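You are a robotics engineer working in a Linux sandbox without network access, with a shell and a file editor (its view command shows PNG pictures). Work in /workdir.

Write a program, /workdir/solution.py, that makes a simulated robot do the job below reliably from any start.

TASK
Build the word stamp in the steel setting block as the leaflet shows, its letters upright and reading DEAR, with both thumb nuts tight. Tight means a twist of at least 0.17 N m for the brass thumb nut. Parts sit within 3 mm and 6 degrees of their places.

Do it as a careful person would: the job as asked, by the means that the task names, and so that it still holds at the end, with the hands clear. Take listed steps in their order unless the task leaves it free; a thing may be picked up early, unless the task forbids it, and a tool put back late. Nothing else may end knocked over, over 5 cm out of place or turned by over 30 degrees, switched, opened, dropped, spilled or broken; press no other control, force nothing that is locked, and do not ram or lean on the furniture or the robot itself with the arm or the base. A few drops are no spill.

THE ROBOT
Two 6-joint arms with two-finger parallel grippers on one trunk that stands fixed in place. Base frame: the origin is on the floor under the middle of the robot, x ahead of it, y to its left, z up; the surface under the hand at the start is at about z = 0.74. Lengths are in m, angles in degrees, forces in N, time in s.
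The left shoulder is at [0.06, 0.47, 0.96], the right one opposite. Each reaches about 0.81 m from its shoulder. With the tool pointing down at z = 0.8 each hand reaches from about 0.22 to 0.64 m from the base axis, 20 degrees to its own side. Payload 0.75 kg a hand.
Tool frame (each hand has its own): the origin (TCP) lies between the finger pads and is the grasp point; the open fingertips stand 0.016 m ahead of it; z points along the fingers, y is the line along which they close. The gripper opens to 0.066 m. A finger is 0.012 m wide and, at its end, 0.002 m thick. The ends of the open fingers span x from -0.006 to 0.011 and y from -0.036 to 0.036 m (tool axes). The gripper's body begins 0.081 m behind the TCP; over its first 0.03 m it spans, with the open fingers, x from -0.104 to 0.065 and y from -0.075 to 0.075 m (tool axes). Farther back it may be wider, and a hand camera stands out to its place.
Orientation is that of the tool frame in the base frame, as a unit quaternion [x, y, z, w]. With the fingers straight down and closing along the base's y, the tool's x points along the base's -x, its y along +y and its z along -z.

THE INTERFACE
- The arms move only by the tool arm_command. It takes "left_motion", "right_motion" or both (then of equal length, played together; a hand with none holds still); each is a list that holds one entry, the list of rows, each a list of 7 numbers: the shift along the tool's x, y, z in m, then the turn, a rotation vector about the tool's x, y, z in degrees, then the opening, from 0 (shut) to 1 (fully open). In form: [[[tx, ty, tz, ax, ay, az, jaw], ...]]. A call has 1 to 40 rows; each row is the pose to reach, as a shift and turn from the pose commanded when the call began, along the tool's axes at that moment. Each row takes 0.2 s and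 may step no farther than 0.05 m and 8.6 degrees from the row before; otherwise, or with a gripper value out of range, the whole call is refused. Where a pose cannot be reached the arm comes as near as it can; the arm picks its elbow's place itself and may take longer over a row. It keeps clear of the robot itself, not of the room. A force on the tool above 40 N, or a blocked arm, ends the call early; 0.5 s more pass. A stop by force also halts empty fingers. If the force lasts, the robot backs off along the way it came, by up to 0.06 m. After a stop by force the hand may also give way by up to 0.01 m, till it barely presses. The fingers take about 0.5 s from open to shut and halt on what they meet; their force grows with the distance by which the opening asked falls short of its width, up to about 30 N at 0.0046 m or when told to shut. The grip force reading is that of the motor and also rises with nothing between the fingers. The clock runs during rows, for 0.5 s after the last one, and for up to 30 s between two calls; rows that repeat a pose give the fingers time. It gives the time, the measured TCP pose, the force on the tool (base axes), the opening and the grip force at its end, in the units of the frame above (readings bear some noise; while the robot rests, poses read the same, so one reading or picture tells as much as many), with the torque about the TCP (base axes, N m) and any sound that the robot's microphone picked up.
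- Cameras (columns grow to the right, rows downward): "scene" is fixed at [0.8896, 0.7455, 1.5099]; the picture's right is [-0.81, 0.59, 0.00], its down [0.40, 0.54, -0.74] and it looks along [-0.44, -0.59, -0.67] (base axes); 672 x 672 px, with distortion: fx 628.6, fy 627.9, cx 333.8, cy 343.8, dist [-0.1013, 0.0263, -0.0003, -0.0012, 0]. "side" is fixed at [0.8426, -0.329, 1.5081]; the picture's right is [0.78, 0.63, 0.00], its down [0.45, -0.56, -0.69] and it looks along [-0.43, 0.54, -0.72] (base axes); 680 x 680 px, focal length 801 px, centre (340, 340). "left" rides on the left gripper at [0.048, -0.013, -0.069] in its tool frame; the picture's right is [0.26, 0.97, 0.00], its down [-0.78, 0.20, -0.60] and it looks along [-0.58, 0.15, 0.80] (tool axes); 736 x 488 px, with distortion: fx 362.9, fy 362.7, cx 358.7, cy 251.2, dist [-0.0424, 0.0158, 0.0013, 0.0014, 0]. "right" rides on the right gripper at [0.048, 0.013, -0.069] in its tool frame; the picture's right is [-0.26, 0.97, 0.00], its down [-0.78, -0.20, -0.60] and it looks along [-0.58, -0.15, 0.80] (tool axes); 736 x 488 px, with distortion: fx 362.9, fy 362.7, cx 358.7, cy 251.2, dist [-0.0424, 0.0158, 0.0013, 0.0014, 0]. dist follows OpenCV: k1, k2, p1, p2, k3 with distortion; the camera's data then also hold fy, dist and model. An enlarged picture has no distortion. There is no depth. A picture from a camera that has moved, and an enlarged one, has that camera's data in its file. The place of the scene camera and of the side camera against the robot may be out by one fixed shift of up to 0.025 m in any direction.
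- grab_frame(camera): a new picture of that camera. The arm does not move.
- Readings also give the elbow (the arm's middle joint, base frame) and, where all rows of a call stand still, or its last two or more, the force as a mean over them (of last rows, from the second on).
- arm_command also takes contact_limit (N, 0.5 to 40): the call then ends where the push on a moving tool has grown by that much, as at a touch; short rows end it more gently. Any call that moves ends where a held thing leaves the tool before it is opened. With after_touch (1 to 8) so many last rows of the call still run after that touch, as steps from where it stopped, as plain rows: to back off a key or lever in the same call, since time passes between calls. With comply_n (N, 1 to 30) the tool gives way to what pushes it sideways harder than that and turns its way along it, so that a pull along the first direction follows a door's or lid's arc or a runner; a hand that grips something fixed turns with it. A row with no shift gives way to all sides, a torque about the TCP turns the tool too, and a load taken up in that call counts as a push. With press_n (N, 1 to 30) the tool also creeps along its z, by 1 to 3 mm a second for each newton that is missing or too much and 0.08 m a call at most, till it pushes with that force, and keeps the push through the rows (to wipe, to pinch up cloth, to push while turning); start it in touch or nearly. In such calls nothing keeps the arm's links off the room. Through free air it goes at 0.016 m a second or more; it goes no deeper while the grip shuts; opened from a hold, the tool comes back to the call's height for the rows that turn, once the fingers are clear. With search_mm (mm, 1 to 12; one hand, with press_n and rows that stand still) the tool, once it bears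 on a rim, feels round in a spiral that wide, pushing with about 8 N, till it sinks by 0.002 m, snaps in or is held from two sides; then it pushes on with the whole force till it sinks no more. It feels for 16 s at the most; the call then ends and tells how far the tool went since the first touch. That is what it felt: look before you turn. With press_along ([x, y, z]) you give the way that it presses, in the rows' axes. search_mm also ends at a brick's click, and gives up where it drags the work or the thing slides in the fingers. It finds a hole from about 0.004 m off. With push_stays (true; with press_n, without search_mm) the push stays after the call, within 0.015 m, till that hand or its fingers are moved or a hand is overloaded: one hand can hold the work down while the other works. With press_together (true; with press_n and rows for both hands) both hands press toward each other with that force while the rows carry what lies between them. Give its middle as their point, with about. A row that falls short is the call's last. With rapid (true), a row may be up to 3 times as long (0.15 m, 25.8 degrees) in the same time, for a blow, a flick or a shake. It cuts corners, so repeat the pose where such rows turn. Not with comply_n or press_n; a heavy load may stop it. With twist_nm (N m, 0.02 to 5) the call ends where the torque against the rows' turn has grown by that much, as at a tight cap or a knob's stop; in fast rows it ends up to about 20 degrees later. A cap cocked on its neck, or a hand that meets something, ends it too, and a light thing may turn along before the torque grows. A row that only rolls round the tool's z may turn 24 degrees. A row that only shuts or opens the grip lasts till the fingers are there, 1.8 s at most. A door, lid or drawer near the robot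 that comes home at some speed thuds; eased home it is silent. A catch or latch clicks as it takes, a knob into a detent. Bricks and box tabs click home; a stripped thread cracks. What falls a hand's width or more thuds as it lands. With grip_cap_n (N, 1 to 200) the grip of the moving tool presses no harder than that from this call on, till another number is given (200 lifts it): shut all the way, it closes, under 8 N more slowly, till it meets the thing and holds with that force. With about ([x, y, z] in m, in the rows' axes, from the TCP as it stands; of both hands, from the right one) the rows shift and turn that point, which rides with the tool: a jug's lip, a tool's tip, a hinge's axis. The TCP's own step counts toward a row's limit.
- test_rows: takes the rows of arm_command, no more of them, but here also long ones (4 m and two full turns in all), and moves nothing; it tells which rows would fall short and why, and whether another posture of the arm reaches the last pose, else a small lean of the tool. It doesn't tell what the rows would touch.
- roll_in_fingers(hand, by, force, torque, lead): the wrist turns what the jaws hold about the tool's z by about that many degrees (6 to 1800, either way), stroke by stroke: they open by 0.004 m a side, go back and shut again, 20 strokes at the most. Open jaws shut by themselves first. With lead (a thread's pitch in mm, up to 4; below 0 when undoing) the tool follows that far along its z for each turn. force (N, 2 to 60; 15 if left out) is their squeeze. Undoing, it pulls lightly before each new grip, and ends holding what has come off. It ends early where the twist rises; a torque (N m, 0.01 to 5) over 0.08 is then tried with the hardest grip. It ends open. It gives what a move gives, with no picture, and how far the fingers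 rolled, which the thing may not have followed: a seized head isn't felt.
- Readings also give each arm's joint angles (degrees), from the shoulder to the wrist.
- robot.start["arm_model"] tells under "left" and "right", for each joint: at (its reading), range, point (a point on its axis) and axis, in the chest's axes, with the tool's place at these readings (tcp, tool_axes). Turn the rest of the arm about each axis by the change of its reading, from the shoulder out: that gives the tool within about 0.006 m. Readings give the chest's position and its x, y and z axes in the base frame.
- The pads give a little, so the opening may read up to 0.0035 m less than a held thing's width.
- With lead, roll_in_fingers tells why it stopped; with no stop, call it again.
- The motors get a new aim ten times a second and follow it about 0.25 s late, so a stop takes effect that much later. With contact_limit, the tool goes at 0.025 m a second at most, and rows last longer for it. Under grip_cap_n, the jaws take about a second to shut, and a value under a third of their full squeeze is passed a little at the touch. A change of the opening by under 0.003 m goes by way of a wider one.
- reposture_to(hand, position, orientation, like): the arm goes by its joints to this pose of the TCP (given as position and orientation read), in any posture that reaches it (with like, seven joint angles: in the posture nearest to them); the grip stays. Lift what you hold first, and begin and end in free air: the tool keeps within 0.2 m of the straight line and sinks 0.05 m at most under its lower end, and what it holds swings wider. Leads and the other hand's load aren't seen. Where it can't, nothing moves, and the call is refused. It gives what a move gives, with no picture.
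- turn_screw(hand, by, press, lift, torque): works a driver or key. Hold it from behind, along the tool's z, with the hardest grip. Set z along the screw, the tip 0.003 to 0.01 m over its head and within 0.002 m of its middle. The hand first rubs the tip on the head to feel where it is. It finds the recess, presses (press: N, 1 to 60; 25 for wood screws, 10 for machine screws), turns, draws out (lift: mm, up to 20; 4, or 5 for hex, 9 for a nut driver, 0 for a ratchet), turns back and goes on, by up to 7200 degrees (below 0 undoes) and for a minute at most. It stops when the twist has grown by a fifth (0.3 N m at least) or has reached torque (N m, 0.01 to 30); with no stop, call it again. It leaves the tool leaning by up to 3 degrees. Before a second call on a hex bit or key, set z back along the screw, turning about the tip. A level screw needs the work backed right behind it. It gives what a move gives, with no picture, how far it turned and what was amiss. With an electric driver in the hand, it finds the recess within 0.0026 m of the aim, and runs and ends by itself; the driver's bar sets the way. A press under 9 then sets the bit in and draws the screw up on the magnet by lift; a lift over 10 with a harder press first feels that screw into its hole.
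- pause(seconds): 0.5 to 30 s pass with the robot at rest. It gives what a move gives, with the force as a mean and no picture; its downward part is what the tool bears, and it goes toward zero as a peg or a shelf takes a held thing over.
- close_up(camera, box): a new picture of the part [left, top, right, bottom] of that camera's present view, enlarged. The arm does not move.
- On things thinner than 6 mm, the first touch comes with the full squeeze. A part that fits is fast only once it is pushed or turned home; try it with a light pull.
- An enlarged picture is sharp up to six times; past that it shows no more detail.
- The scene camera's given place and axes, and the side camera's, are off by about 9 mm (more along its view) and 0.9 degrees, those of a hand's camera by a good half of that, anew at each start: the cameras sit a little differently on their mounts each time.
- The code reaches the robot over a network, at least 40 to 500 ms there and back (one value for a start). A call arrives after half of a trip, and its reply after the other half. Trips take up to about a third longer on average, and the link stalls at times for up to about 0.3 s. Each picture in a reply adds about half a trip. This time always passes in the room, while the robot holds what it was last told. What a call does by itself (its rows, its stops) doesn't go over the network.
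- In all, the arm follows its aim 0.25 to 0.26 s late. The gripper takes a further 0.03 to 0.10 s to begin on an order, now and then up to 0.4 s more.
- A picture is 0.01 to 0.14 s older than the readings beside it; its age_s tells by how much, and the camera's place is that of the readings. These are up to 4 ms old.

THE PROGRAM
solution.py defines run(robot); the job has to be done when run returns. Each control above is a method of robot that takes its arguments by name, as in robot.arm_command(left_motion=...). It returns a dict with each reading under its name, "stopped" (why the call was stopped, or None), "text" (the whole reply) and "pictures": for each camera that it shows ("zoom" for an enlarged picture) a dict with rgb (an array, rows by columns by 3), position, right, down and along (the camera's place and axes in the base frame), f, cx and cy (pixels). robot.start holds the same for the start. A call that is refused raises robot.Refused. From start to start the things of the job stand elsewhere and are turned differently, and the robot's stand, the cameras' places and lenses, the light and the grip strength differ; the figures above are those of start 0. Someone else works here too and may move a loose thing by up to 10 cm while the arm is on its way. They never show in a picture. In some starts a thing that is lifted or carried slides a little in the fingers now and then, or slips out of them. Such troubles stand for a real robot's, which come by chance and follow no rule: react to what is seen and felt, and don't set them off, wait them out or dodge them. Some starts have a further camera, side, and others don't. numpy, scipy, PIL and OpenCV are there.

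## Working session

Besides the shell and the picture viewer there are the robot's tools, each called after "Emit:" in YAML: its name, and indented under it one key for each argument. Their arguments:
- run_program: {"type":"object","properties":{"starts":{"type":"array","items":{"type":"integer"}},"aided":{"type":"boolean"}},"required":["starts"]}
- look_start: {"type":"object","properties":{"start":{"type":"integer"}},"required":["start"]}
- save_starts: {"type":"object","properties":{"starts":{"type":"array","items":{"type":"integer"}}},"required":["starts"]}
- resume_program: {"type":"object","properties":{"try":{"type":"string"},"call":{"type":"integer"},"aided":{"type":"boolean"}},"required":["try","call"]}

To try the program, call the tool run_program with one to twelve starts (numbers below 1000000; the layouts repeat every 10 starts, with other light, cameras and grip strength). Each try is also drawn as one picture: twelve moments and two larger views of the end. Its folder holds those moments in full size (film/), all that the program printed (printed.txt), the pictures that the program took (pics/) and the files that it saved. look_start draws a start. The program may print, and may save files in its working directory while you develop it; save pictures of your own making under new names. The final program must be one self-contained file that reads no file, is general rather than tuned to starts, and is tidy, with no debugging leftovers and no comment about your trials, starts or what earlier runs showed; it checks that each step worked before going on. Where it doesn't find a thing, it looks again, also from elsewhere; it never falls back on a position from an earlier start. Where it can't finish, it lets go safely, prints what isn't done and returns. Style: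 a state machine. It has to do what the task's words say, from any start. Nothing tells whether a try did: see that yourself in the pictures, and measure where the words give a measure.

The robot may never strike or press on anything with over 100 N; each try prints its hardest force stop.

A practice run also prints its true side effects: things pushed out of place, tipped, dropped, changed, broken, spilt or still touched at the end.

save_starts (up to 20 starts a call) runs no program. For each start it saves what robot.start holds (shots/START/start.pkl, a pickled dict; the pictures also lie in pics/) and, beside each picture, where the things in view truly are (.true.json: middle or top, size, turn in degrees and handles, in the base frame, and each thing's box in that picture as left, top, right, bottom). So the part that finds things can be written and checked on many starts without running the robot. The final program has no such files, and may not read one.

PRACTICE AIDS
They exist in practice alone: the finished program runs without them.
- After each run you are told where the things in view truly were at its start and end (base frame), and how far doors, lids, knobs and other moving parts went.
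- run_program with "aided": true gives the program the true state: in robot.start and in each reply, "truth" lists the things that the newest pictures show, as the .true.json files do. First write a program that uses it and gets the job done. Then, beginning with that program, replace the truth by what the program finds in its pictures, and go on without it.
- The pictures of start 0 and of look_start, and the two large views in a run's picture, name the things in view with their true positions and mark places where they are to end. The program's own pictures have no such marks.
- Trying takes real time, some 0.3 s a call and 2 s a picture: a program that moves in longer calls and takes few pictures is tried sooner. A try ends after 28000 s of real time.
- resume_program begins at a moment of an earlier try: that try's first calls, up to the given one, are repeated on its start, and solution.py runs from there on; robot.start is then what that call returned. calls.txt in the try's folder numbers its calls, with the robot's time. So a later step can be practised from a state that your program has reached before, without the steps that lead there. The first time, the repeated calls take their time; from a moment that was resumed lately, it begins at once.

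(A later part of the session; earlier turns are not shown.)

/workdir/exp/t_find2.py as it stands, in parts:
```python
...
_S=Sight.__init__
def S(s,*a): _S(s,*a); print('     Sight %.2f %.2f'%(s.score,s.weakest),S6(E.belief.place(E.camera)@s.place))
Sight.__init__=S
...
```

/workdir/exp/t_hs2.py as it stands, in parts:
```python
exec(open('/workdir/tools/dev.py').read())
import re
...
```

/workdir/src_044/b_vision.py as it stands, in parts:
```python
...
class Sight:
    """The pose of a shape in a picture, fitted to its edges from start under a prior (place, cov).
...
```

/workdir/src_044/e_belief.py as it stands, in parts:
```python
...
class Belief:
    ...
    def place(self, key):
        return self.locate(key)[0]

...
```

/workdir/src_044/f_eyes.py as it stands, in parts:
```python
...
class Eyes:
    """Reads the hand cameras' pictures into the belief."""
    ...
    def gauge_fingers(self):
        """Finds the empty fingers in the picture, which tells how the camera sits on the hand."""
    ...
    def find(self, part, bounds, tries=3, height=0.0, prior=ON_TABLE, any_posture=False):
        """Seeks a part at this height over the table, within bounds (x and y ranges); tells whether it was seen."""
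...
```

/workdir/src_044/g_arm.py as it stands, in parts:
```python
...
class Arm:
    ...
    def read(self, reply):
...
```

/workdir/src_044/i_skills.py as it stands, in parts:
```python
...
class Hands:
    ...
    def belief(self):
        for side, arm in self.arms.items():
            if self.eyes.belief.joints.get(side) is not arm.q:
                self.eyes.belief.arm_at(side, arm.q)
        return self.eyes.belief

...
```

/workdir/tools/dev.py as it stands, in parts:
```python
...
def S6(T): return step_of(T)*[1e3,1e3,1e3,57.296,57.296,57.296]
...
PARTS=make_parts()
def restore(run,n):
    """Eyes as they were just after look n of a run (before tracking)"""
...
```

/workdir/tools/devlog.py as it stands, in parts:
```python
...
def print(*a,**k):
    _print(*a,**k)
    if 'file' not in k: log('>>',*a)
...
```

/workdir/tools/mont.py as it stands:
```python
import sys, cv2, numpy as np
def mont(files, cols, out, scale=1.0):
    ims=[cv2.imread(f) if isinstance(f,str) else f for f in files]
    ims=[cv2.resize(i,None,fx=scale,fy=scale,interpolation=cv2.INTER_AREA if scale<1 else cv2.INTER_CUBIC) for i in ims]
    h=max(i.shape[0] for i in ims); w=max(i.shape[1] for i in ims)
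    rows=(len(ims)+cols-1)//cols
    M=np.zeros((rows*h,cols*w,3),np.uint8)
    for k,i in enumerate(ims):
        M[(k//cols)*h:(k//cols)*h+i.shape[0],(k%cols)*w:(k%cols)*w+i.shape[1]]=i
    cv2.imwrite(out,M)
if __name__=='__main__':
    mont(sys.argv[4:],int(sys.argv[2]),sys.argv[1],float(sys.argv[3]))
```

Emit:
run_program:
  starts: [158,159,160,161,162,163,164,165,167,122,148,156]

```text
start 158: the program ran to its end; ended at 1237 s after 610 calls; force stops 0; side effects: none; picture: runs/045_start158/film.png
truly, at the start (base frame, m): steel setting block middle [0.426, 0.14, 0.748], turned -123.0 degrees; letter frame middle [0.292, -0.003, 0.765], turned -77.0 degrees; letter block middle [0.395, 0.329, 0.756], turned 22.0 degrees; letter block middle [0.503, 0.303, 0.756], turned -89.0 degrees; letter block middle [0.32, 0.335, 0.756], turned -1.0 degrees; letter block middle [0.418, 0.258, 0.756], turned 48.0 degrees; red stamp handle middle [0.299, 0.215, 0.768], turned -84.0 degrees; brass thumb nut middle [0.412, 0.015, 0.747], turned -77.0 degrees; brass thumb nut middle [0.517, -0.003, 0.747], turned 36.0 degrees; stamp leaflet middle [0.367, 0.595, 0.873], turned -91.0 degrees; white end cap middle [0.315, -0.115, 0.75], turned 90.0 degrees; teal cipher disc middle [0.39, -0.105, 0.746], turned 12.0 degrees; steel knurled nut middle [0.312, -0.19, 0.747], turned 90.0 degrees; used-up tape core middle [0.545, 0.32, 0.749], turned 90.0 degrees; ink pad lid middle [0.571, 0.41, 0.743], turned to 178.0 degrees (shut 0.0, open 178.0); red cipher disc middle [0.39, -0.185, 0.746], turned -176.0 degrees
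truly, at the end (base frame, m): steel setting block middle [0.426, 0.14, 0.748], turned -123.0 degrees; letter frame middle [0.425, 0.139, 0.775], turned -123.0 degrees; letter block middle [0.443, 0.166, 0.763], turned -123.0 degrees; letter block middle [0.431, 0.148, 0.763], turned -123.0 degrees; letter block middle [0.419, 0.131, 0.763], turned -123.0 degrees; letter block middle [0.408, 0.112, 0.763], turned -123.0 degrees; red stamp handle middle [0.425, 0.139, 0.807], turned -123.0 degrees; brass thumb nut middle [0.455, 0.185, 0.795], turned -27.0 degrees; brass thumb nut middle [0.396, 0.094, 0.795], turned 121.0 degrees; maple bridge middle [0.33, -0.305, 0.745], turned -87.0 degrees; brass post middle [0.472, -0.441, 0.799], turned 90.0 degrees; steel knurled nut middle [0.312, -0.19, 0.747], turned 90.0 degrees; green iron foot middle [0.435, -0.305, 0.81], turned -90.0 degrees; white cipher disc middle [0.39, -0.455, 0.746], turned -129.0 degrees; brass post middle [0.472, -0.489, 0.799], turned 90.0 degrees; stamp leaflet middle [0.367, 0.595, 0.873], turned -91.0 degrees
truly, parts that move: ink pad lid turns from 0 (shut) to 178 (open) degrees: 178 at the start, 178 to 178 on the way, 178 at the end
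The frame is put in place.
The letter D is put in place.
The letter E is put in place.
The letter A is put in place.
The letter R is put in place.
The handle is put in place.
The first nut is put in place.
The first nut is run down.
The second nut is put in place.
The second nut is made snug.
The first nut is tightened.
The second nut is tightened.

start 159: the program ran to its end; ended at 1608 s after 712 calls; force stops 0; side effects: none; picture: runs/045_start159/film.png
truly, at the start (base frame, m): steel setting block middle [0.455, 0.17, 0.748], turned -90.0 degrees; letter frame middle [0.369, 0.102, 0.765], turned -89.0 degrees; letter block middle [0.516, 0.213, 0.756], turned -138.0 degrees; letter block middle [0.376, 0.332, 0.756], turned 151.0 degrees; letter block middle [0.418, 0.02, 0.756], turned -170.0 degrees; letter block middle [0.491, 0.293, 0.756], turned 28.0 degrees; red stamp handle middle [0.307, 0.214, 0.768], turned -98.0 degrees; brass thumb nut middle [0.383, -0.03, 0.747], turned 19.0 degrees; brass thumb nut middle [0.489, 0.012, 0.747], turned -103.0 degrees; white end cap middle [0.315, -0.115, 0.75], turned 90.0 degrees; teal cipher disc middle [0.39, -0.105, 0.746], turned 12.0 degrees; yellow cipher disc middle [0.47, -0.105, 0.746], turned 137.0 degrees; red cipher disc middle [0.39, -0.185, 0.746], turned -176.0 degrees; steel knurled nut middle [0.312, -0.19, 0.747], turned 90.0 degrees; purple cipher disc middle [0.47, -0.185, 0.746], turned -82.0 degrees; stamp leaflet middle [0.367, 0.587, 0.873], turned -94.0 degrees
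truly, at the end (base frame, m): steel setting block middle [0.455, 0.17, 0.748], turned -90.0 degrees; letter frame middle [0.455, 0.171, 0.775], turned -91.0 degrees; letter block middle [0.455, 0.203, 0.763], turned -91.0 degrees; letter block middle [0.455, 0.181, 0.763], turned -91.0 degrees; letter block middle [0.454, 0.16, 0.763], turned -91.0 degrees; letter block middle [0.454, 0.138, 0.763], turned -91.0 degrees; red stamp handle middle [0.454, 0.171, 0.807], turned -91.0 degrees; brass thumb nut middle [0.454, 0.117, 0.795], turned -4.0 degrees; brass thumb nut middle [0.455, 0.225, 0.795], turned 24.0 degrees; maple bridge middle [0.33, -0.305, 0.745], turned -87.0 degrees; brass post middle [0.472, -0.441, 0.799], turned 90.0 degrees; green iron foot middle [0.435, -0.305, 0.81], turned -90.0 degrees; steel knurled nut middle [0.312, -0.19, 0.747], turned 90.0 degrees; white cipher disc middle [0.39, -0.455, 0.746], turned -129.0 degrees; stamp leaflet middle [0.367, 0.587, 0.873], turned -94.0 degrees; red cipher disc middle [0.39, -0.185, 0.746], turned -176.0 degrees
truly, parts that move: ink pad lid turns from 0 (shut) to 178 (open) degrees: 178 at the start, 178 to 178 on the way, 178 at the end
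choose: not found: [leaflet]
The frame is put in place.
The letter D is put in place.
The letter E is put in place.
The letter A is put in place.
The letter R is put in place.
The handle is put in place.
The first nut is put in place.
The first nut is run down.
The second nut is put in place.
The second nut is made snug.
The first nut is tightened.
The second nut is tightened.
The first nut is tightened.
The second nut is tightened.
The first nut is tightened.

start 160: the program ran to its end; ended at 1351 s after 646 calls; force stops 0; side effects: none; picture: runs/045_start160/film.png
truly, at the start (base frame, m): steel setting block middle [0.481, 0.105, 0.748], turned -102.0 degrees; letter frame middle [0.368, 0.1, 0.765], turned 87.0 degrees; letter block middle [0.478, 0.227, 0.756], turned -171.0 degrees; letter block middle [0.331, -0.166, 0.756], turned -86.0 degrees; letter block middle [0.314, 0.216, 0.756], turned 6.0 degrees; letter block middle [0.297, -0.02, 0.756], turned -150.0 degrees; red stamp handle middle [0.493, -0.062, 0.768], turned 17.0 degrees; brass thumb nut middle [0.442, -0.136, 0.747], turned -88.0 degrees; brass thumb nut middle [0.289, 0.085, 0.747], turned -176.0 degrees; stamp leaflet middle [0.39, 0.479, 0.873], turned -90.0 degrees; teal cipher disc middle [0.39, -0.205, 0.746], turned 12.0 degrees; white end cap middle [0.315, -0.215, 0.75], turned 90.0 degrees; yellow cipher disc middle [0.47, -0.205, 0.746], turned 137.0 degrees; ink pad lid middle [0.571, 0.31, 0.743], turned to 178.0 degrees (shut 0.0, open 178.0); used-up tape core middle [0.545, 0.22, 0.749], turned 90.0 degrees; paste tub middle [0.58, 0.43, 0.755], turned 90.0 degrees
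truly, at the end (base frame, m): steel setting block middle [0.471, 0.114, 0.748], turned -102.0 degrees; letter frame middle [0.471, 0.114, 0.775], turned 77.0 degrees; letter block middle [0.478, 0.145, 0.763], turned -103.0 degrees; letter block middle [0.473, 0.124, 0.763], turned -103.0 degrees; letter block middle [0.468, 0.103, 0.763], turned -103.0 degrees; letter block middle [0.464, 0.082, 0.763], turned -103.0 degrees; red stamp handle middle [0.47, 0.114, 0.807], turned 77.0 degrees; brass thumb nut middle [0.483, 0.167, 0.795], turned 60.0 degrees; brass thumb nut middle [0.459, 0.061, 0.796], turned -98.0 degrees; stamp leaflet middle [0.39, 0.479, 0.873], turned -90.0 degrees; steel knurled nut middle [0.312, -0.29, 0.747], turned 90.0 degrees; maple bridge middle [0.33, -0.405, 0.745], turned -87.0 degrees; white end cap middle [0.315, -0.215, 0.75], turned 90.0 degrees; red cipher disc middle [0.39, -0.285, 0.746], turned -176.0 degrees; green iron foot middle [0.435, -0.405, 0.81], turned -90.0 degrees; teal cipher disc middle [0.39, -0.205, 0.746], turned 12.0 degrees
truly, parts that move: ink pad lid turns from 0 (shut) to 178 (open) degrees: 178 at the start, 178 to 178 on the way, 178 at the end
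The frame is put in place.
The letter D is put in place.
The letter E is put in place.
The letter A is put in place.
The letter R is put in place.
The handle is put in place.
The first nut is put in place.
The first nut is run down.
set_down: the right arm was stopped: stopped in row 14 (right hand): the held thing left the tool; the commanded pose is now the measured one
The second nut is put in place.
The second nut is made snug.
The first nut is tightened.
The second nut is tightened.

start 161: the simulator could not run this start; take another

start 162: the program ran to its end; ended at 1604 s after 783 calls; force stops 0; side effects: none; picture: runs/045_start162/film.png
truly, at the start (base frame, m): steel setting block middle [0.478, 0.066, 0.748], turned -94.0 degrees; letter frame middle [0.398, 0.099, 0.765], turned -82.0 degrees; letter block middle [0.457, -0.046, 0.756], turned -80.0 degrees; letter block middle [0.48, 0.241, 0.756], turned 50.0 degrees; letter block middle [0.394, 0.221, 0.756], turned 143.0 degrees; letter block middle [0.457, 0.192, 0.756], turned 176.0 degrees; red stamp handle middle [0.315, 0.123, 0.768], turned -101.0 degrees; brass thumb nut middle [0.394, -0.058, 0.747], turned -11.0 degrees; brass thumb nut middle [0.388, -0.124, 0.747], turned -10.0 degrees; white end cap middle [0.315, -0.215, 0.75], turned 90.0 degrees; teal cipher disc middle [0.39, -0.205, 0.746], turned 12.0 degrees; yellow cipher disc middle [0.47, -0.205, 0.746], turned 137.0 degrees; steel knurled nut middle [0.312, -0.29, 0.747], turned 90.0 degrees; red cipher disc middle [0.39, -0.285, 0.746], turned -176.0 degrees; used-up tape core middle [0.545, 0.22, 0.749], turned 90.0 degrees; pencil middle [0.621, -0.039, 0.827], turned 91.0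 degrees
truly, at the end (base frame, m): steel setting block middle [0.451, 0.091, 0.748], turned -93.0 degrees; letter frame middle [0.451, 0.091, 0.775], turned -94.0 degrees; letter block middle [0.453, 0.123, 0.763], turned -94.0 degrees; letter block middle [0.452, 0.102, 0.763], turned -94.0 degrees; letter block middle [0.45, 0.08, 0.763], turned -94.0 degrees; letter block middle [0.449, 0.059, 0.763], turned -94.0 degrees; red stamp handle middle [0.451, 0.091, 0.807], turned -94.0 degrees; brass thumb nut middle [0.448, 0.037, 0.795], turned 61.0 degrees; brass thumb nut middle [0.455, 0.145, 0.795], turned -110.0 degrees; stamp leaflet middle [0.366, 0.493, 0.873], turned -88.0 degrees; steel knurled nut middle [0.312, -0.29, 0.747], turned 90.0 degrees; maple bridge middle [0.33, -0.405, 0.745], turned -87.0 degrees; white end cap middle [0.315, -0.215, 0.75], turned 90.0 degrees; red cipher disc middle [0.39, -0.285, 0.746], turned -176.0 degrees; green iron foot middle [0.435, -0.405, 0.81], turned -90.0 degrees; teal cipher disc middle [0.39, -0.205, 0.746], turned 12.0 degrees
truly, parts that move: ink pad lid turns from 0 (shut) to 178 (open) degrees: 178 at the start, 178 to 178 on the way, 178 at the end
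The frame is put in place.
pick: the letter D is not where it was
The letter D is put in place.
The letter E is put in place.
The letter A is put in place.
The letter R is put in place.
The handle is put in place.
insert: the setting block is not where it was
The first nut is put in place.
The first nut is run down.
The second nut is put in place.
The second nut is made snug.
The first nut is tightened.
The second nut is tightened.

start 163: the program ran to its end; ended at 1299 s after 617 calls; force stops 0; side effects: none; picture: runs/045_start163/film.png
truly, at the start (base frame, m): steel setting block middle [0.485, 0.053, 0.748], turned -107.0 degrees; letter frame middle [0.391, 0.09, 0.765], turned -86.0 degrees; letter block middle [0.406, -0.097, 0.756], turned 71.0 degrees; letter block middle [0.438, 0.228, 0.756], turned -71.0 degrees; letter block middle [0.301, 0.188, 0.756], turned -160.0 degrees; letter block middle [0.491, 0.183, 0.756], turned 107.0 degrees; red stamp handle middle [0.309, 0.091, 0.768], turned 79.0 degrees; brass thumb nut middle [0.356, -0.07, 0.747], turned 106.0 degrees; brass thumb nut middle [0.351, -0.132, 0.747], turned 167.0 degrees; white end cap middle [0.315, -0.215, 0.75], turned 90.0 degrees; teal cipher disc middle [0.39, -0.205, 0.746], turned 12.0 degrees; yellow cipher disc middle [0.47, -0.205, 0.746], turned 137.0 degrees; steel knurled nut middle [0.312, -0.29, 0.747], turned 90.0 degrees; red cipher disc middle [0.39, -0.285, 0.746], turned -176.0 degrees; pencil middle [0.621, -0.039, 0.827], turned 91.0 degrees; colored pencil middle [0.621, -0.031, 0.826], turned 90.0 degrees
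truly, at the end (base frame, m): steel setting block middle [0.459, 0.077, 0.748], turned -106.0 degrees; letter frame middle [0.459, 0.077, 0.775], turned 74.0 degrees; letter block middle [0.468, 0.107, 0.763], turned -106.0 degrees; letter block middle [0.462, 0.087, 0.763], turned -107.0 degrees; letter block middle [0.456, 0.066, 0.763], turned -107.0 degrees; letter block middle [0.45, 0.046, 0.763], turned -106.0 degrees; red stamp handle middle [0.459, 0.077, 0.807], turned -106.0 degrees; brass thumb nut middle [0.444, 0.025, 0.795], turned -115.0 degrees; brass thumb nut middle [0.474, 0.128, 0.795], turned -104.0 degrees; stamp leaflet middle [0.387, 0.502, 0.873], turned -90.0 degrees; steel knurled nut middle [0.312, -0.29, 0.747], turned 90.0 degrees; maple bridge middle [0.33, -0.405, 0.745], turned -87.0 degrees; red cipher disc middle [0.39, -0.285, 0.746], turned -176.0 degrees; white end cap middle [0.315, -0.215, 0.75], turned 90.0 degrees; green iron foot middle [0.435, -0.405, 0.81], turned -90.0 degrees; teal cipher disc middle [0.39, -0.205, 0.746], turned 12.0 degrees
truly, parts that move: ink pad lid turns from 0 (shut) to 178 (open) degrees: 178 at the start, 178 to 178 on the way, 178 at the end
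The frame is put in place.
The letter D is put in place.
pick: the letter E is not where it was
The letter E is put in place.
The letter A is put in place.
The letter R is put in place.
The handle is put in place.
The first nut is put in place.
The first nut is run down.
The second nut is put in place.
The second nut is made snug.
The first nut is tightened.
The second nut is tightened.

start 164: the program ran to its end; ended at 1148 s after 561 calls; force stops 0; side effects: none; picture: runs/045_start164/film.png
truly, at the start (base frame, m): steel setting block middle [0.497, 0.081, 0.748], turned -88.0 degrees; letter frame middle [0.393, 0.024, 0.765], turned -94.0 degrees; letter block middle [0.516, -0.073, 0.756], turned 40.0 degrees; letter block middle [0.369, 0.183, 0.756], turned 25.0 degrees; letter block middle [0.292, 0.137, 0.756], turned -59.0 degrees; letter block middle [0.374, 0.137, 0.756], turned 114.0 degrees; red stamp handle middle [0.312, 0.034, 0.768], turned 63.0 degrees; brass thumb nut middle [0.327, -0.171, 0.747], turned 82.0 degrees; brass thumb nut middle [0.459, -0.1, 0.747], turned 84.0 degrees; white end cap middle [0.315, -0.215, 0.75], turned 90.0 degrees; teal cipher disc middle [0.39, -0.205, 0.746], turned 12.0 degrees; yellow cipher disc middle [0.47, -0.205, 0.746], turned 137.0 degrees; steel knurled nut middle [0.312, -0.29, 0.747], turned 90.0 degrees; red cipher disc middle [0.39, -0.285, 0.746], turned -176.0 degrees; purple cipher disc middle [0.47, -0.285, 0.746], turned -82.0 degrees; pencil middle [0.621, -0.04, 0.827], turned 91.0 degrees
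truly, at the end (base frame, m): steel setting block middle [0.468, 0.104, 0.748], turned -88.0 degrees; letter frame middle [0.468, 0.104, 0.775], turned -89.0 degrees; letter block middle [0.467, 0.136, 0.763], turned -89.0 degrees; letter block middle [0.468, 0.114, 0.763], turned -89.0 degrees; letter block middle [0.468, 0.093, 0.763], turned -89.0 degrees; letter block middle [0.469, 0.071, 0.763], turned -88.0 degrees; red stamp handle middle [0.468, 0.103, 0.807], turned 91.0 degrees; brass thumb nut middle [0.467, 0.158, 0.795], turned 96.0 degrees; brass thumb nut middle [0.469, 0.05, 0.795], turned 102.0 degrees; stamp leaflet middle [0.378, 0.504, 0.873], turned -91.0 degrees; steel knurled nut middle [0.312, -0.29, 0.747], turned 90.0 degrees; maple bridge middle [0.33, -0.405, 0.745], turned -87.0 degrees; white end cap middle [0.315, -0.215, 0.75], turned 90.0 degrees; red cipher disc middle [0.39, -0.285, 0.746], turned -176.0 degrees; green iron foot middle [0.435, -0.405, 0.81], turned -90.0 degrees; teal cipher disc middle [0.39, -0.205, 0.746], turned 12.0 degrees
truly, parts that move: ink pad lid turns from 0 (shut) to 178 (open) degrees: 178 at the start, 178 to 178 on the way, 178 at the end
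The frame is put in place.
The letter D is put in place.
The letter E is put in place.
The letter A is put in place.
The letter R is put in place.
The handle is put in place.
The first nut is put in place.
The first nut is run down.
The second nut is put in place.
The second nut is made snug.
The first nut is tightened.
The second nut is tightened.

start 165: the program ran to its end; ended at 1345 s after 604 calls; force stops 0; side effects: none; picture: runs/045_start165/film.png
truly, at the start (base frame, m): steel setting block middle [0.463, 0.152, 0.748], turned -91.0 degrees; letter frame middle [0.363, 0.139, 0.765], turned -86.0 degrees; letter block middle [0.407, -0.082, 0.756], turned 69.0 degrees; letter block middle [0.296, 0.094, 0.756], turned 25.0 degrees; letter block middle [0.427, 0.283, 0.756], turned 115.0 degrees; letter block middle [0.39, 0.241, 0.756], turned 1.0 degrees; red stamp handle middle [0.302, -0.036, 0.768], turned -97.0 degrees; brass thumb nut middle [0.461, 0.028, 0.747], turned -142.0 degrees; brass thumb nut middle [0.367, -0.006, 0.747], turned -155.0 degrees; white end cap middle [0.315, -0.165, 0.75], turned 90.0 degrees; teal cipher disc middle [0.39, -0.155, 0.746], turned 12.0 degrees; used-up tape core middle [0.545, 0.27, 0.749], turned 90.0 degrees; yellow cipher disc middle [0.47, -0.155, 0.746], turned 137.0 degrees; steel knurled nut middle [0.312, -0.24, 0.747], turned 90.0 degrees; ink pad lid middle [0.571, 0.36, 0.743], turned to 178.0 degrees (shut 0.0, open 178.0); red cipher disc middle [0.39, -0.235, 0.746], turned -176.0 degrees
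truly, at the end (base frame, m): steel setting block middle [0.462, 0.153, 0.748], turned -91.0 degrees; letter frame middle [0.461, 0.153, 0.775], turned -91.0 degrees; letter block middle [0.462, 0.185, 0.763], turned -91.0 degrees; letter block middle [0.462, 0.163, 0.763], turned -91.0 degrees; letter block middle [0.461, 0.142, 0.763], turned -91.0 degrees; letter block middle [0.461, 0.12, 0.763], turned -91.0 degrees; red stamp handle middle [0.461, 0.153, 0.807], turned -91.0 degrees; brass thumb nut middle [0.462, 0.207, 0.795], turned 128.0 degrees; brass thumb nut middle [0.461, 0.099, 0.795], turned -120.0 degrees; maple bridge middle [0.33, -0.355, 0.745], turned -87.0 degrees; steel knurled nut middle [0.312, -0.24, 0.747], turned 90.0 degrees; stamp leaflet middle [0.381, 0.551, 0.873], turned -92.0 degrees; green iron foot middle [0.435, -0.355, 0.81], turned -90.0 degrees; red cipher disc middle [0.39, -0.235, 0.746], turned -176.0 degrees; brass post middle [0.472, -0.491, 0.799], turned 90.0 degrees; white end cap middle [0.315, -0.165, 0.75], turned 90.0 degrees
truly, parts that move: ink pad lid turns from 0 (shut) to 178 (open) degrees: 178 at the start, 178 to 178 on the way, 178 at the end
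The frame is put in place.
The letter D is put in place.
The letter E is put in place.
The letter A is put in place.
The letter R is put in place.
The handle is put in place.
The first nut is put in place.
The first nut is run down.
The second nut is put in place.
The second nut is made snug.
The first nut is tightened.
The second nut is tightened.

start 167: the program ran to its end; ended at 1246 s after 579 calls; force stops 0; side effects: none; picture: runs/045_start167/film.png
truly, at the start (base frame, m): steel setting block middle [0.484, 0.0, 0.748], turned 73.0 degrees; letter frame middle [0.376, -0.013, 0.765], turned -85.0 degrees; letter block middle [0.367, -0.132, 0.756], turned 178.0 degrees; letter block middle [0.457, 0.168, 0.756], turned -2.0 degrees; letter block middle [0.357, 0.22, 0.756], turned 70.0 degrees; letter block middle [0.32, 0.022, 0.756], turned -90.0 degrees; red stamp handle middle [0.298, 0.152, 0.768], turned 98.0 degrees; brass thumb nut middle [0.374, 0.097, 0.747], turned -16.0 degrees; brass thumb nut middle [0.293, -0.093, 0.747], turned 112.0 degrees; white end cap middle [0.315, -0.215, 0.75], turned 90.0 degrees; teal cipher disc middle [0.39, -0.205, 0.746], turned 12.0 degrees; used-up tape core middle [0.545, 0.22, 0.749], turned 90.0 degrees; yellow cipher disc middle [0.47, -0.205, 0.746], turned 137.0 degrees; steel knurled nut middle [0.312, -0.29, 0.747], turned 90.0 degrees; red cipher disc middle [0.39, -0.285, 0.746], turned -176.0 degrees; stamp leaflet middle [0.379, 0.492, 0.873], turned -93.0 degrees
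truly, at the end (base frame, m): steel setting block middle [0.452, 0.015, 0.748], turned 74.0 degrees; letter frame middle [0.452, 0.015, 0.775], turned -107.0 degrees; letter block middle [0.461, 0.046, 0.763], turned -107.0 degrees; letter block middle [0.455, 0.026, 0.763], turned -106.0 degrees; letter block middle [0.449, 0.005, 0.763], turned -107.0 degrees; letter block middle [0.443, -0.015, 0.763], turned -107.0 degrees; red stamp handle middle [0.452, 0.016, 0.807], turned -107.0 degrees; brass thumb nut middle [0.467, 0.067, 0.795], turned 24.0 degrees; brass thumb nut middle [0.436, -0.036, 0.795], turned 33.0 degrees; stamp leaflet middle [0.379, 0.492, 0.873], turned -93.0 degrees; steel knurled nut middle [0.312, -0.29, 0.747], turned 90.0 degrees; maple bridge middle [0.33, -0.405, 0.745], turned -87.0 degrees; white end cap middle [0.315, -0.215, 0.75], turned 90.0 degrees; red cipher disc middle [0.39, -0.285, 0.746], turned -176.0 degrees; green iron foot middle [0.435, -0.405, 0.81], turned -90.0 degrees; teal cipher disc middle [0.39, -0.205, 0.746], turned 12.0 degrees
truly, parts that move: ink pad lid turns from 0 (shut) to 178 (open) degrees: 178 at the start, 178 to 178 on the way, 178 at the end
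insert: the right arm was stopped: stopped in row 9 (right hand): the held thing left the tool; the commanded pose is now the measured one
The frame is put in place.
The letter D is put in place.
The letter E is put in place.
The letter A is put in place.
The letter R is put in place.
The handle is put in place.
The first nut is put in place.
The first nut is run down.
The second nut is put in place.
The second nut is made snug.
The first nut is tightened.
The second nut is tightened.

start 122: the program ran to its end; ended at 1144 s after 415 calls; force stops 0; side effects: none; picture: runs/045_start122/film.png
truly, at the start (base frame, m): steel setting block middle [0.479, 0.066, 0.748], turned -94.0 degrees; letter frame middle [0.399, 0.099, 0.765], turned -82.0 degrees; letter block middle [0.457, -0.047, 0.756], turned -80.0 degrees; letter block middle [0.48, 0.241, 0.756], turned 49.0 degrees; letter block middle [0.394, 0.221, 0.756], turned 143.0 degrees; letter block middle [0.457, 0.192, 0.756], turned 176.0 degrees; red stamp handle middle [0.315, 0.123, 0.768], turned -101.0 degrees; brass thumb nut middle [0.394, -0.058, 0.747], turned -11.0 degrees; brass thumb nut middle [0.388, -0.124, 0.747], turned -10.0 degrees; teal cipher disc middle [0.39, -0.205, 0.746], turned 12.0 degrees; white end cap middle [0.315, -0.215, 0.75], turned 90.0 degrees; yellow cipher disc middle [0.47, -0.205, 0.746], turned 137.0 degrees; stamp leaflet middle [0.367, 0.493, 0.873], turned -88.0 degrees; pencil middle [0.621, -0.04, 0.827], turned 91.0 degrees; colored pencil middle [0.621, -0.031, 0.826], turned 90.0 degrees; colored pencil middle [0.621, -0.023, 0.827], turned 89.0 degrees
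truly, at the end (base frame, m): steel setting block middle [0.479, 0.066, 0.748], turned -94.0 degrees; letter frame middle [0.399, 0.099, 0.765], turned -82.0 degrees; letter block middle [0.457, -0.047, 0.756], turned -80.0 degrees; letter block middle [0.48, 0.241, 0.756], turned 49.0 degrees; letter block middle [0.394, 0.221, 0.756], turned 143.0 degrees; letter block middle [0.457, 0.192, 0.756], turned 176.0 degrees; red stamp handle middle [0.32, -0.055, 0.768], turned -89.0 degrees; brass thumb nut middle [0.394, -0.058, 0.747], turned -11.0 degrees; brass thumb nut middle [0.321, 0.04, 0.747], turned 166.0 degrees; stamp leaflet middle [0.367, 0.493, 0.873], turned -88.0 degrees; steel knurled nut middle [0.312, -0.29, 0.747], turned 90.0 degrees; maple bridge middle [0.33, -0.405, 0.745], turned -87.0 degrees; white end cap middle [0.315, -0.215, 0.75], turned 90.0 degrees; red cipher disc middle [0.39, -0.285, 0.746], turned -176.0 degrees; green iron foot middle [0.435, -0.405, 0.81], turned -90.0 degrees; teal cipher disc middle [0.39, -0.205, 0.746], turned 12.0 degrees
truly, parts that move: ink pad lid turns from 0 (shut) to 178 (open) degrees: 178 at the start, 178 to 178 on the way, 178 at the end
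TOPPLE handle 11 handle left hold [  0.    -7.52  52.77 -90.    20.  ] -> table [ 499.85 -134.38   12.69  -63.44  -17.     26.68]
  -> posture 1 [ 480.25 -107.63  739.02    0.04    0.02   30.46]
RIGHTED handle 0 [321.04 -57.89 738.58  -0.04  -0.03  89.97] tries 1
TOPPLE second nut 17 second nut right hold [  9.39  -5.42  17.39 -30.    38.  ] -> table [455.05 -91.42  11.62  74.49 -74.49 117.05]
  -> posture 1 [ 463.61  -97.89  738.64    0.     -0.01 -149.12]
TOPPLE second nut 3 second nut right hold [-0.   -2.54 24.89 90.   30.  ] -> table [ 389.38 -125.41    4.33  -54.22  -31.3    54.22]
  -> posture 2 [ 383.37 -117.09  738.64    0.     -0.      0.01]
RIGHTED second nut 2 [321.43  37.28 738.53   0.    -0.01   0.01] tries 10

start 148: the program ran to its end; ended at 967 s after 329 calls; force stops 0; side effects: none; picture: runs/045_start148/film.png
truly, at the start (base frame, m): steel setting block middle [0.426, 0.14, 0.748], turned -123.0 degrees; letter frame middle [0.292, -0.003, 0.765], turned -77.0 degrees; letter block middle [0.395, 0.329, 0.756], turned 22.0 degrees; letter block middle [0.503, 0.303, 0.756], turned -89.0 degrees; letter block middle [0.32, 0.335, 0.756], turned -1.0 degrees; letter block middle [0.418, 0.258, 0.756], turned 48.0 degrees; red stamp handle middle [0.299, 0.215, 0.768], turned -84.0 degrees; brass thumb nut middle [0.412, 0.015, 0.747], turned -77.0 degrees; brass thumb nut middle [0.517, -0.003, 0.747], turned 36.0 degrees; white end cap middle [0.315, -0.115, 0.75], turned 90.0 degrees; stamp leaflet middle [0.367, 0.595, 0.873], turned -91.0 degrees; teal cipher disc middle [0.39, -0.105, 0.746], turned 12.0 degrees; steel knurled nut middle [0.312, -0.19, 0.747], turned 90.0 degrees; yellow cipher disc middle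 [0.47, -0.105, 0.746], turned 137.0 degrees; red cipher disc middle [0.39, -0.185, 0.746], turned -176.0 degrees; purple cipher disc middle [0.47, -0.185, 0.746], turned -82.0 degrees
truly, at the end (base frame, m): steel setting block middle [0.426, 0.14, 0.748], turned -123.0 degrees; letter frame middle [0.292, -0.003, 0.765], turned -77.0 degrees; letter block middle [0.395, 0.329, 0.756], turned 22.0 degrees; letter block middle [0.503, 0.303, 0.756], turned -89.0 degrees; letter block middle [0.32, 0.335, 0.756], turned -1.0 degrees; letter block middle [0.418, 0.258, 0.756], turned 48.0 degrees; red stamp handle middle [0.422, -0.049, 0.754], turned -178.0 degrees; brass thumb nut middle [0.412, 0.015, 0.747], turned -77.0 degrees; brass thumb nut middle [0.35, 0.02, 0.747], turned -157.0 degrees; maple bridge middle [0.33, -0.305, 0.745], turned -87.0 degrees; brass post middle [0.472, -0.441, 0.799], turned 90.0 degrees; steel knurled nut middle [0.312, -0.19, 0.747], turned 90.0 degrees; green iron foot middle [0.435, -0.305, 0.81], turned -90.0 degrees; white cipher disc middle [0.39, -0.455, 0.746], turned -129.0 degrees; brass post middle [0.472, -0.489, 0.799], turned 90.0 degrees; stamp leaflet middle [0.367, 0.595, 0.873], turned -91.0 degrees
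truly, parts that move: ink pad lid turns from 0 (shut) to 178 (open) degrees: 178 at the start, 178 to 178 on the way, 178 at the end
TOPPLE handle 10 handle left hold [  0.    -7.52  52.77 -90.    20.  ] -> table [420.   -79.7   12.69 -65.     0.     0.  ]
  -> posture 1 [422.42 -46.85 739.38   0.07  -0.01   1.82]
CHOOSE there is no way to get at the handle
CHOOSE there is no way to get at the handle
CHOOSE there is no way to get at the handle
CHOOSE there is no way to get at the handle
CHOOSE there is no way to get at the handle
CHOOSE there is no way to get at the handle
CHOOSE there is no way to get at the handle
FAILED 2 there is no way to get at the handle
TOPPLE second nut 12 second nut left hold [ -9.39   5.42  17.39 150.    38.  ] -> table [ 388.58  175.05   11.62  102.27  -59.05 -135.85]
  -> posture 1 [384.35 180.11 739.28   0.     0.    59.97]
TOPPLE second nut 2 second nut left hold [  0.    -9.46  20.89 -90.    30.  ] -> table [ 270.62  105.41    4.33  -35.69   61.82 -107.07]
  -> posture 2 [280.39  99.46 739.21  -0.    -0.01  -0.06]
PICK the second nut is not where it was
RIGHTED second nut 0 [352.06  21.77 739.16   0.    -0.01  -0.02] tries 5

start 156: the program ran to its end; ended at 529 s after 139 calls; force stops 0; side effects: none; picture: runs/045_start156/film.png
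truly, at the start (base frame, m): steel setting block middle [0.474, 0.08, 0.748], turned -65.0 degrees; letter frame middle [0.367, 0.163, 0.765], turned -89.0 degrees; letter block middle [0.318, -0.09, 0.756], turned 80.0 degrees; letter block middle [0.312, 0.153, 0.756], turned -144.0 degrees; letter block middle [0.311, 0.249, 0.756], turned -99.0 degrees; letter block middle [0.501, 0.249, 0.756], turned -115.0 degrees; red stamp handle middle [0.292, 0.038, 0.768], turned -107.0 degrees; brass thumb nut middle [0.368, -0.029, 0.747], turned 172.0 degrees; brass thumb nut middle [0.318, -0.164, 0.747], turned -78.0 degrees; white end cap middle [0.315, -0.215, 0.75], turned 90.0 degrees; teal cipher disc middle [0.39, -0.205, 0.746], turned 12.0 degrees; steel knurled nut middle [0.312, -0.29, 0.747], turned 90.0 degrees; red cipher disc middle [0.39, -0.285, 0.746], turned -176.0 degrees; yellow cipher disc middle [0.47, -0.205, 0.746], turned 137.0 degrees; purple cipher disc middle [0.47, -0.285, 0.746], turned -82.0 degrees; pencil middle [0.621, -0.04, 0.827], turned 91.0 degrees
truly, at the end (base frame, m): steel setting block middle [0.474, 0.08, 0.748], turned -65.0 degrees; letter frame middle [0.367, 0.163, 0.765], turned -89.0 degrees; letter block middle [0.318, -0.09, 0.756], turned 80.0 degrees; letter block middle [0.312, 0.153, 0.756], turned -144.0 degrees; letter block middle [0.311, 0.249, 0.756], turned -99.0 degrees; letter block middle [0.501, 0.249, 0.756], turned -115.0 degrees; red stamp handle middle [0.357, -0.127, 0.771], turned 178.0 degrees; brass thumb nut middle [0.368, -0.029, 0.747], turned 172.0 degrees; brass thumb nut middle [0.318, -0.161, 0.749], turned -73.0 degrees; steel knurled nut middle [0.312, -0.29, 0.747], turned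 90.0 degrees; stamp leaflet middle [0.387, 0.502, 0.873], turned -90.0 degrees; maple bridge middle [0.33, -0.405, 0.745], turned -87.0 degrees; white end cap middle [0.315, -0.215, 0.75], turned 90.0 degrees; red cipher disc middle [0.39, -0.285, 0.746], turned -176.0 degrees; green iron foot middle [0.435, -0.405, 0.81], turned -90.0 degrees; teal cipher disc middle [0.39, -0.205, 0.746], turned 12.0 degrees
truly, parts that move: ink pad lid turns from 0 (shut) to 178 (open) degrees: 178 at the start, 178 to 178 on the way, 178 at the end
TOPPLE handle 10 handle right hold [  0.    -7.52  52.77 -90.    20.  ] -> table [474.38 -20.15  12.69 -38.55 -66.77 104.81]
  -> posture 1 [451.74 -27.57 739.38   0.06   0.09 125.  ]
CHOOSE there is no way to get at the handle
CHOOSE there is no way to get at the handle
CHOOSE there is no way to get at the handle
CHOOSE there is no way to get at the handle
CHOOSE there is no way to get at the handle
CHOOSE there is no way to get at the handle
CHOOSE there is no way to get at the handle
FAILED 2 there is no way to get at the handle
TOPPLE second nut 36 second nut left hold [ 0.   10.85 17.39 90.   38.  ] -> table [ 280.    -49.9    11.62   -0.   -118.09 -135.85]
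FAILED 1 the second nut is not where it was
```

```bash
cd /workdir; cat tools/tq.py; python tools/tq.py runs/045_start1{58,59,60,62,63,64,65,67} | cut -c1-220; ls runs/045_start158/film
```

```text
"""tq.py runs: torque sequences of the stepwise turning"""
import sys,re
for run in sys.argv[1:]:
    print(run); out=''; q=None; w=''
    for l in open(run+'/log.txt'):
        m=re.match(r'\s+#(\d+).* w (\S+) g (\S+)',l)
        if m: w=m[2]; g=m[3]; n=m[1]
        m=re.match(r'== SCREW (\w+) nut',l)
        if m: out+='\n  %s #%s'%(m[1],n)
        m=re.match(r'\s+roll(\*?) q5 (\S+) twist (\S+) T (\S+).*astray \[(.*?)\]',l)
        if m:
            if m[1] and q is not None:
                d=abs(float(m[2])-q); a=[float(v) for v in m[5].split()]
                if d<30: out+=' %s%.0f'%('' if d<9 else '>',float(m[4])*100)
                else: out+=' <%.0f:%.0f>'%(d,float(m[4])*100)
                last=a
            q=float(m[2])
        m=re.match(r'\s+wound h (\S+)',l)
        if m: out+=' |h%.1f'%float(m[1])
        if 'tightened to' in l: out+='  = '+l.strip()[13:]+' g'+g+' astray %s'%last
        if l.startswith('!!') and out: out+=' '+l.strip()[11:40]
    print(out[1:])
runs/045_start158
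  first #380 |h6.8 <320:3> |h5.8 <319:4> |h3.3 <35:-1> |h3.3 <320:8> |h2.6 <320:1> |h2.2 <320:4> |h2.1 <238:3> <90:-3>
  second #465 |h5.6 <320:0> |h5.0 <320:2> |h4.3 <320:6> |h3.5 <320:2> |h2.7 <320:4> |h1.9 <272:3> |h1.2 5 -2 >8 >6 >4 >3 >8 >2 >3 >2 >-1 >3 >2 >5 >10 >26  = 0.14 loose 246 g33 astray [-1.1, -0.4, -0.6]
  first #530 |h1.5 7 7 >7 >8 >8 >4 >5 >2 >2 >1 >4 >7 >3 >6 >8 >15 6 11 7 5 >10 >13 |h0.7 15 14 18 20 21 18 16 5 20 27 27 25 32  = 0.27 loose 312 g32 astray [-1.3, -0.2, -0.6]
  second #585 |h0.3 25 20 8 17 31  = 0.27 loose 6 g33 astray [0.7, 0.6, 1.1]
runs/045_start159
  first #348 |h5.8 <320:5> |h4.8 <320:3> |h4.1 <320:8> |h3.2 <319:5> |h2.5 <319:7> <290:-5>
  second #437 |h5.9 <310:6> |h5.4 <310:6> |h4.5 <310:11> |h3.6 <310:8> |h2.8 <310:6> |h2.1 <301:10> |h1.3 2 3 >7 >5 >5 >9 >-1 >6 >3 >-0 >3 >6 >-2 >8 >-0 >1 >6 >20  = 0.14 loose 282 g22 astray [0.8, 0.1, -0.0]
  first #504 |h2.3 5 5 >7 >4 >5 >4 >6 >1 >4 >1 >2 >6 >3 >6 >7 >4 >8 >9 >7 10 |h1.4 7 10 >12 10 14 18 11 5 2 >20 25 26 30  = 0.27 loose 390 g21 astray [0.6, -0.5, 1.1]
  second #557 |h1.0 17 12 9 23 25 15 12 11 18 25 20 12 16 7 13 27  = 0.27 loose 42 g20 astray [0.4, 0.1, -1.1]
  first #592 |h1.0 7 21 23 19 17 11 14 23 19 13 14 4 19 25 16 14 9 2 >12 10 2 14 25 17 15 8 14 25  = 0.27 loose 96 g21 astray [-0.2, -0.1, 0.8]
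  second #639 |h0.6 15 12 13 24 17 16 10 10 >15 5 9 >14 6 9 >14 4 7 >11 8 12 26 14 12 10 24  = 0.27 loose 144 g21 astray [2.8, -0.3, 1.6]
  first #685 |h0.8 16 10 14 26 17 15 10 11 29  = 0.27 loose 18 g21 astray [-1.9, -0.1, 1.8]
runs/045_start160
  first #353 |h5.7 <309:2> |h4.8 <309:2> |h4.0 <309:1> |h3.0 <309:4> |h2.1 <309:5> |h1.2 <204:2> the right arm was stopped: st <105:3>
  second #473 |h6.6 <159:2> |h6.2 <159:3> |h5.7 <159:4> |h5.2 <159:5> |h4.8 <160:8> |h4.3 <159:3> |h3.9 <159:6> |h3.4 <160:6> |h3.0 <159:6> |h2.5 <160:2> |h2.0 <159:8> |h1.6 5 -3 >7 >2 >1 >8 >10 >6 >-1 >10 4 |h1.1 5 5 >1
  first #588 |h1.3 6 10 >9 >10 9 8 >14 9 12 12 15 14 9 17 13 14 17 22 20 20 26 22 27  = 0.27 loose 102 g27 astray [-0.6, 0.4, -0.5]
  second #627 |h0.5 22 36  = 0.27 loose 0 g27 astray [0.3, -0.2, 0.6]
runs/045_start162
  first #545 |h6.4 <330:3> |h5.7 <330:-0> |h4.9 <329:5> |h4.1 <329:3> |h3.2 <330:8> |h2.3 <183:2> <140:5>
  second #646 |h5.9 <320:4> |h5.4 <320:2> |h4.4 <320:7> |h3.3 <320:2> |h2.3 <320:8> |h1.3 <60:6> |h1.2 4 4 >0 >4 >2 >2 >3 >6 >5 >2 >-2 >5 >9 >8 >19  = 0.14 loose 228 g27 astray [0.5, -0.3, -0.8]
  first #710 |h2.2 6 6 >2 >5 >10 >6 >3 >7 >5 >3 >5 >8 >4 >5 >6 >8 >8 >12 11 16 16 18 18 |h1.2 18 22 30  = 0.27 loose 306 g27 astray [-0.2, 0.3, -0.4]
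  second #757 |h0.8 27 28  = 0.27 loose 0 g27 astray [-0.9, 0.2, 2.6]
runs/045_start163
  first #369 |h6.1 <309:4> |h5.5 <309:6> |h4.8 <309:4> |h4.0 <309:4> |h3.1 <309:6> |h2.2 <294:4> >-1
  second #470 |h6.7 <310:4> |h5.8 <310:7> |h4.9 <310:2> |h3.8 <309:6> |h3.0 <310:2> |h2.1 <310:6> |h1.6 2 7 >5 >4 >4 >2 >2 >1 >4 >2 >4 >2 >4 >-1 >5 >6 >9 >23  = 0.14 loose 282 g26 astray [-0.1, -0.2, -2.4]
  first #539 |h1.3 6 2 >6 >6 >9 >7 >4 >5 >7 >5 >4 >4 >6 >4 >11 10 7 >5 >13 7 9 >12 |h0.6 15 11 16 14 17 15 13 21 22 23 23 26 26  = 0.27 loose 342 g26 astray [0.7, 0.6, -0.6]
  second #595 |h1.0 26 12 12 14 31  = 0.27 loose 12 g25 astray [-0.0, 0.0, -2.7]
runs/045_start164
  first #326 |h5.6 <309:2> |h4.7 <310:4> |h4.0 <310:8> |h3.3 <94:-6> |h3.0 <310:5> |h2.1 <309:7> 6
  second #425 |h6.6 <319:6> |h5.6 <320:2> |h5.0 <320:4> |h4.3 <319:1> |h3.4 <319:6> |h2.5 <70:4> |h2.4 4 6 >3 >6 >6 >2 >5 >2 >-1 >5 >0 >3 >4 >6 >18  = 0.14 loose 228 g28 astray [-0.5, -0.7, 0.3]
  first #488 |h1.4 6 8 >3 >4 >4 >1 >1 >2 >5 >4 >2 >3 >7 >12 11 14 9 16 20 16 19 22 22 10 7 20 26 24 |h0.9 15 24 27  = 0.27 loose 252 g28 astray [-1.1, -0.1, -0.8]
  second #542 |h2.1 18 36  = 0.27 loose 0 g28 astray [-0.9, -0.0, 2.5]
runs/045_start165
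  first #362 |h6.4 <320:3> |h5.3 <320:5> |h4.3 <320:5> |h3.4 <320:5> |h1.1 <320:6> |h0.4 <163:1> <152:7>
  second #457 |h5.7 <310:7> |h5.0 <310:5> |h4.3 <310:2> |h3.9 <310:6> |h3.1 <309:6> |h2.0 <262:4> |h1.6 4 0 >4 >2 >6 >5 >4 >3 >-1 >0 >-2 >5 >11 -3 1 >2 >8 >8 >5 >14  = 0.14 loose 294 g32 astray [-0.4, -0.8, -1.4]
  first #527 |h1.2 6 6 >4 >1 >5 >8 >-0 >1 >6 >5 >3 >2 >6 >4 >6 >10 >11 9 6 >6 >12 |h0.6 6 16 17 18 21 21 28  = 0.27 loose 336 g33 astray [-0.3, 0.3, -0.2]
  second #579 |h0.6 13 27 34  = 0.27 loose 6 g33 astray [-0.6, 0.4, 0.1]
runs/045_start167
  first #358 |h6.0 <320:6> |h5.1 <320:5> |h4.1 <320:5> |h3.1 <320:4> |h2.5 <319:6> |h1.8 <132:4> <127:6>
  second #435 |h6.3 <310:6> |h5.7 <309:3> |h4.7 <309:7> |h3.6 <309:5> |h2.7 <309:3> |h1.7 <264:5> |h0.9 5 3 >1 >7 >-2 >0 >1 >6 >1 >0 >4 >4 >4 >4 >4 >6 >3 >5 >5 |h0.1 -2 2 >6 >3 >15  = 0.14 loose 366 g32 astray [0.8, 0.1,
  first #515 |h1.5 3 7 >6 >6 >0 >3 >6 >3 >4 >5 >4 >7 >12 10 10 10 6 >19 24 22 23 23 26 30  = 0.27 loose 234 g33 astray [-0.2, 0.4, -1.9]
  second #555 |h0.3 11 36  = 0.27 loose 6 g33 astray [-0.3, 0.1, 1.8]
00_0s.png
01_65s.png
02_89s.png
03_135s.png
04_202s.png
05_294s.png
06_377s.png
07_528s.png
08_736s.png
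09_965s.png
10_1071s.png
11_1237s.png
```

```bash
cd /workdir; grep -n "leaflet\|^== \|look v" runs/045_start159/log.txt | head -60 | cut -c1-150
```

```text
1:== RISE  at 0 cpu 1
6:== SURVEY  at 4 cpu 1
9:  look v006 left
10:     find leaflet False
21:  look v008 left
22:     find leaflet False
27:  look v010 left
28:     find leaflet False
32:  look v013 right
36:     find leaflet False
38:  look v015 right
39:     find leaflet False
41:  look v017 right
42:     find leaflet False
45:  look v020 left
46:     find leaflet False
48:  look v022 left
49:     find leaflet False
51:  look v024 left
52:     find leaflet False
54:  look v026 left
55:     find leaflet False
57:  look v028 left
58:     find leaflet False
60:  look v030 left
61:     find leaflet False
64:  look v033 right
65:     find leaflet False
67:  look v035 right
68:     find leaflet False
70:  look v037 right
71:     find leaflet False
74:  look v040 left
75:     find leaflet False
77:  look v042 left
78:     find leaflet False
79:== CHOOSE  at 42 cpu 58
80:!! TROUBLE not found: [leaflet]
81:>> choose: not found: [leaflet]
82:== RECOVER  at 42 cpu 58
87:== SURVEY  at 46 cpu 58
89:  look v048 left
90:     find leaflet True 0.91,0.84 table [358.92 577.6   -0.02   0.02  -0.   -94.21]
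91:== CHOOSE  at 48 cpu 61
94:== PICK frame at 48 cpu 62
96:  look v050 left
100:  look v052 left
114:== INSERT frame at 57 cpu 64
116:  look v059 left
123:  look v062 left
167:== VERIFY frame at 82 cpu 67
168:  look v083 left
173:== CHOOSE frame at 83 cpu 68
177:== CHOOSE frame at 83 cpu 68
180:== PICK letter D at 83 cpu 68
183:  look v086 left
187:  look v088 left
207:== INSERT letter D at 95 cpu 71
210:  look v098 left
217:  look v101 left
```

```bash
cd /workdir; python tools/mont.py /tmp/c.png 2 0.9 runs/045_start159/v006.jpg runs/045_start159/v048.jpg runs/045_start159/v010.jpg runs/045_start159/v026.jpg; cat > exp/t_leaf.py <<'E'
exec(open('/workdir/tools/dev.py').read())
_S=Sight.__init__
def S(s,*a): _S(s,*a); print('     Sight %.2f %.2f'%(s.score,s.weakest),S6(E.belief.place(E.camera)@s.place))
_P=Eyes.painted
def P(s,*a): r=_P(s,*a); print('     painted',r); return r
Eyes.painted=P
for a in sys.argv[1:]:
    run,n=a.split(':'); E=restore('runs/'+run,int(n)); Sight.__init__=_S; E.gauge_fingers() if n=='6' else 0; Sight.__init__=S
    print(a,E.find(PARTS[9],((0.25, 0.55), (0.3, 0.8)), 8))
E
python exp/t_leaf.py 045_start159:6 045_start159:48; for r in runs/04[235]_start*; do echo -n "$(basename $r):$(grep -c 'find leaflet False' $r/log.txt):$(grep -m1 'find leaflet True' $r/log.txt | awk '{print $4}') "; done; echo; for r in runs/04[0-5]_start*; do grep -o " g [0-9]*" $r/log.txt | awk '{print $2}' | sort -n | tail -1; done | sort -n | uniq -c | tr '\n' ';'
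```

```text
     Sight 0.64 0.27 [339.6  352.06 749.42   3.41   1.95 -86.75]
     Sight 0.62 0.19 [341.42 328.6  737.66  -0.93  -0.28 -87.05]
     Sight 0.96 0.94 [336.7  407.25 747.9    1.89   1.79 -86.91]
     painted False
     Sight 0.56 0.50 [354.21 400.9  732.41  -1.83   0.86 -92.31]
     Sight 0.67 0.15 [343.32 291.13 740.42   0.22  -0.15 -86.99]
     Sight 0.65 0.29 [339.42 353.13 752.26   4.25   2.03 -86.72]
     Sight 0.62 0.19 [341.42 328.77 738.19  -0.77  -0.49 -87.05]
     Sight 0.96 0.94 [336.67 407.23 748.07   1.77   1.89 -86.91]
     painted False
045_start159:6 False
     Sight 0.71 0.55 [328.82 417.64 738.88   0.02  -0.06 -89.84]
     Sight 0.91 0.84 [359.16 577.21 736.77  -0.09  -0.2  -94.25]
     painted True
     Sight 0.64 0.29 [329.05 353.85 738.7   -0.22  -0.15 -89.8 ]
     Sight 0.91 0.84 [359.15 577.19 736.82  -0.08  -0.2  -94.25]
     painted True
     Sight 0.59 0.17 [329.11 334.77 738.98   0.12   0.06 -89.81]
     Sight 0.91 0.84 [359.15 577.2  736.8   -0.09  -0.2  -94.25]
     painted True
     Sight 0.30 0.22 [353.62 504.14 738.56  -0.04   0.03 -93.72]
     Sight 0.91 0.84 [359.15 577.18 736.86  -0.08  -0.2  -94.25]
     painted True
045_start159:48 True
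042_start134:0:0.93,0.89 042_start135:0:0.91,0.84 042_start136:0:0.94,0.88 042_start137:0:0.89,0.84 042_start138:0:0.97,0.96 042_start139:0:0.95,0.94 042_start140:0:0.94,0.91 042_start141:0:0.96,0.95 042_start142:0:0.97,0.94 042_start143:0:0.96,0.94 042_start144:0:0.95,0.93 042_start145:0:0.94,0.91 043_start146:0:0.96,0.95 043_start147:0:0.94,0.93 043_start148:0:0.95,0.93 043_start149:0:0.99,0.98 043_start150:0:0.95,0.91 043_start151:0:0.96,0.95 043_start152:0:0.93,0.88 043_start153:0:0.88,0.79 043_start154:0:0.92,0.86 043_start155:0:0.94,0.91 043_start156:0:0.95,0.95 043_start157:0:0.97,0.95 045_start122:0:0.85,0.72 045_start148:0:0.96,0.95 045_start156:0:0.96,0.95 045_start158:0:0.98,0.98 045_start159:17:0.91,0.84 045_start160:0:0.98,0.98 045_start162:0:0.89,0.82 045_start163:0:0.96,0.94 045_start164:0:0.95,0.92 045_start165:0:0.96,0.91 045_start167:0:0.88,0.78 
      3 22;      1 23;      1 24;      3 25;      6 26;      3 27;      3 28;      4 29;      3 30;      3 31;      2 32;      2 33;     31 34;
```

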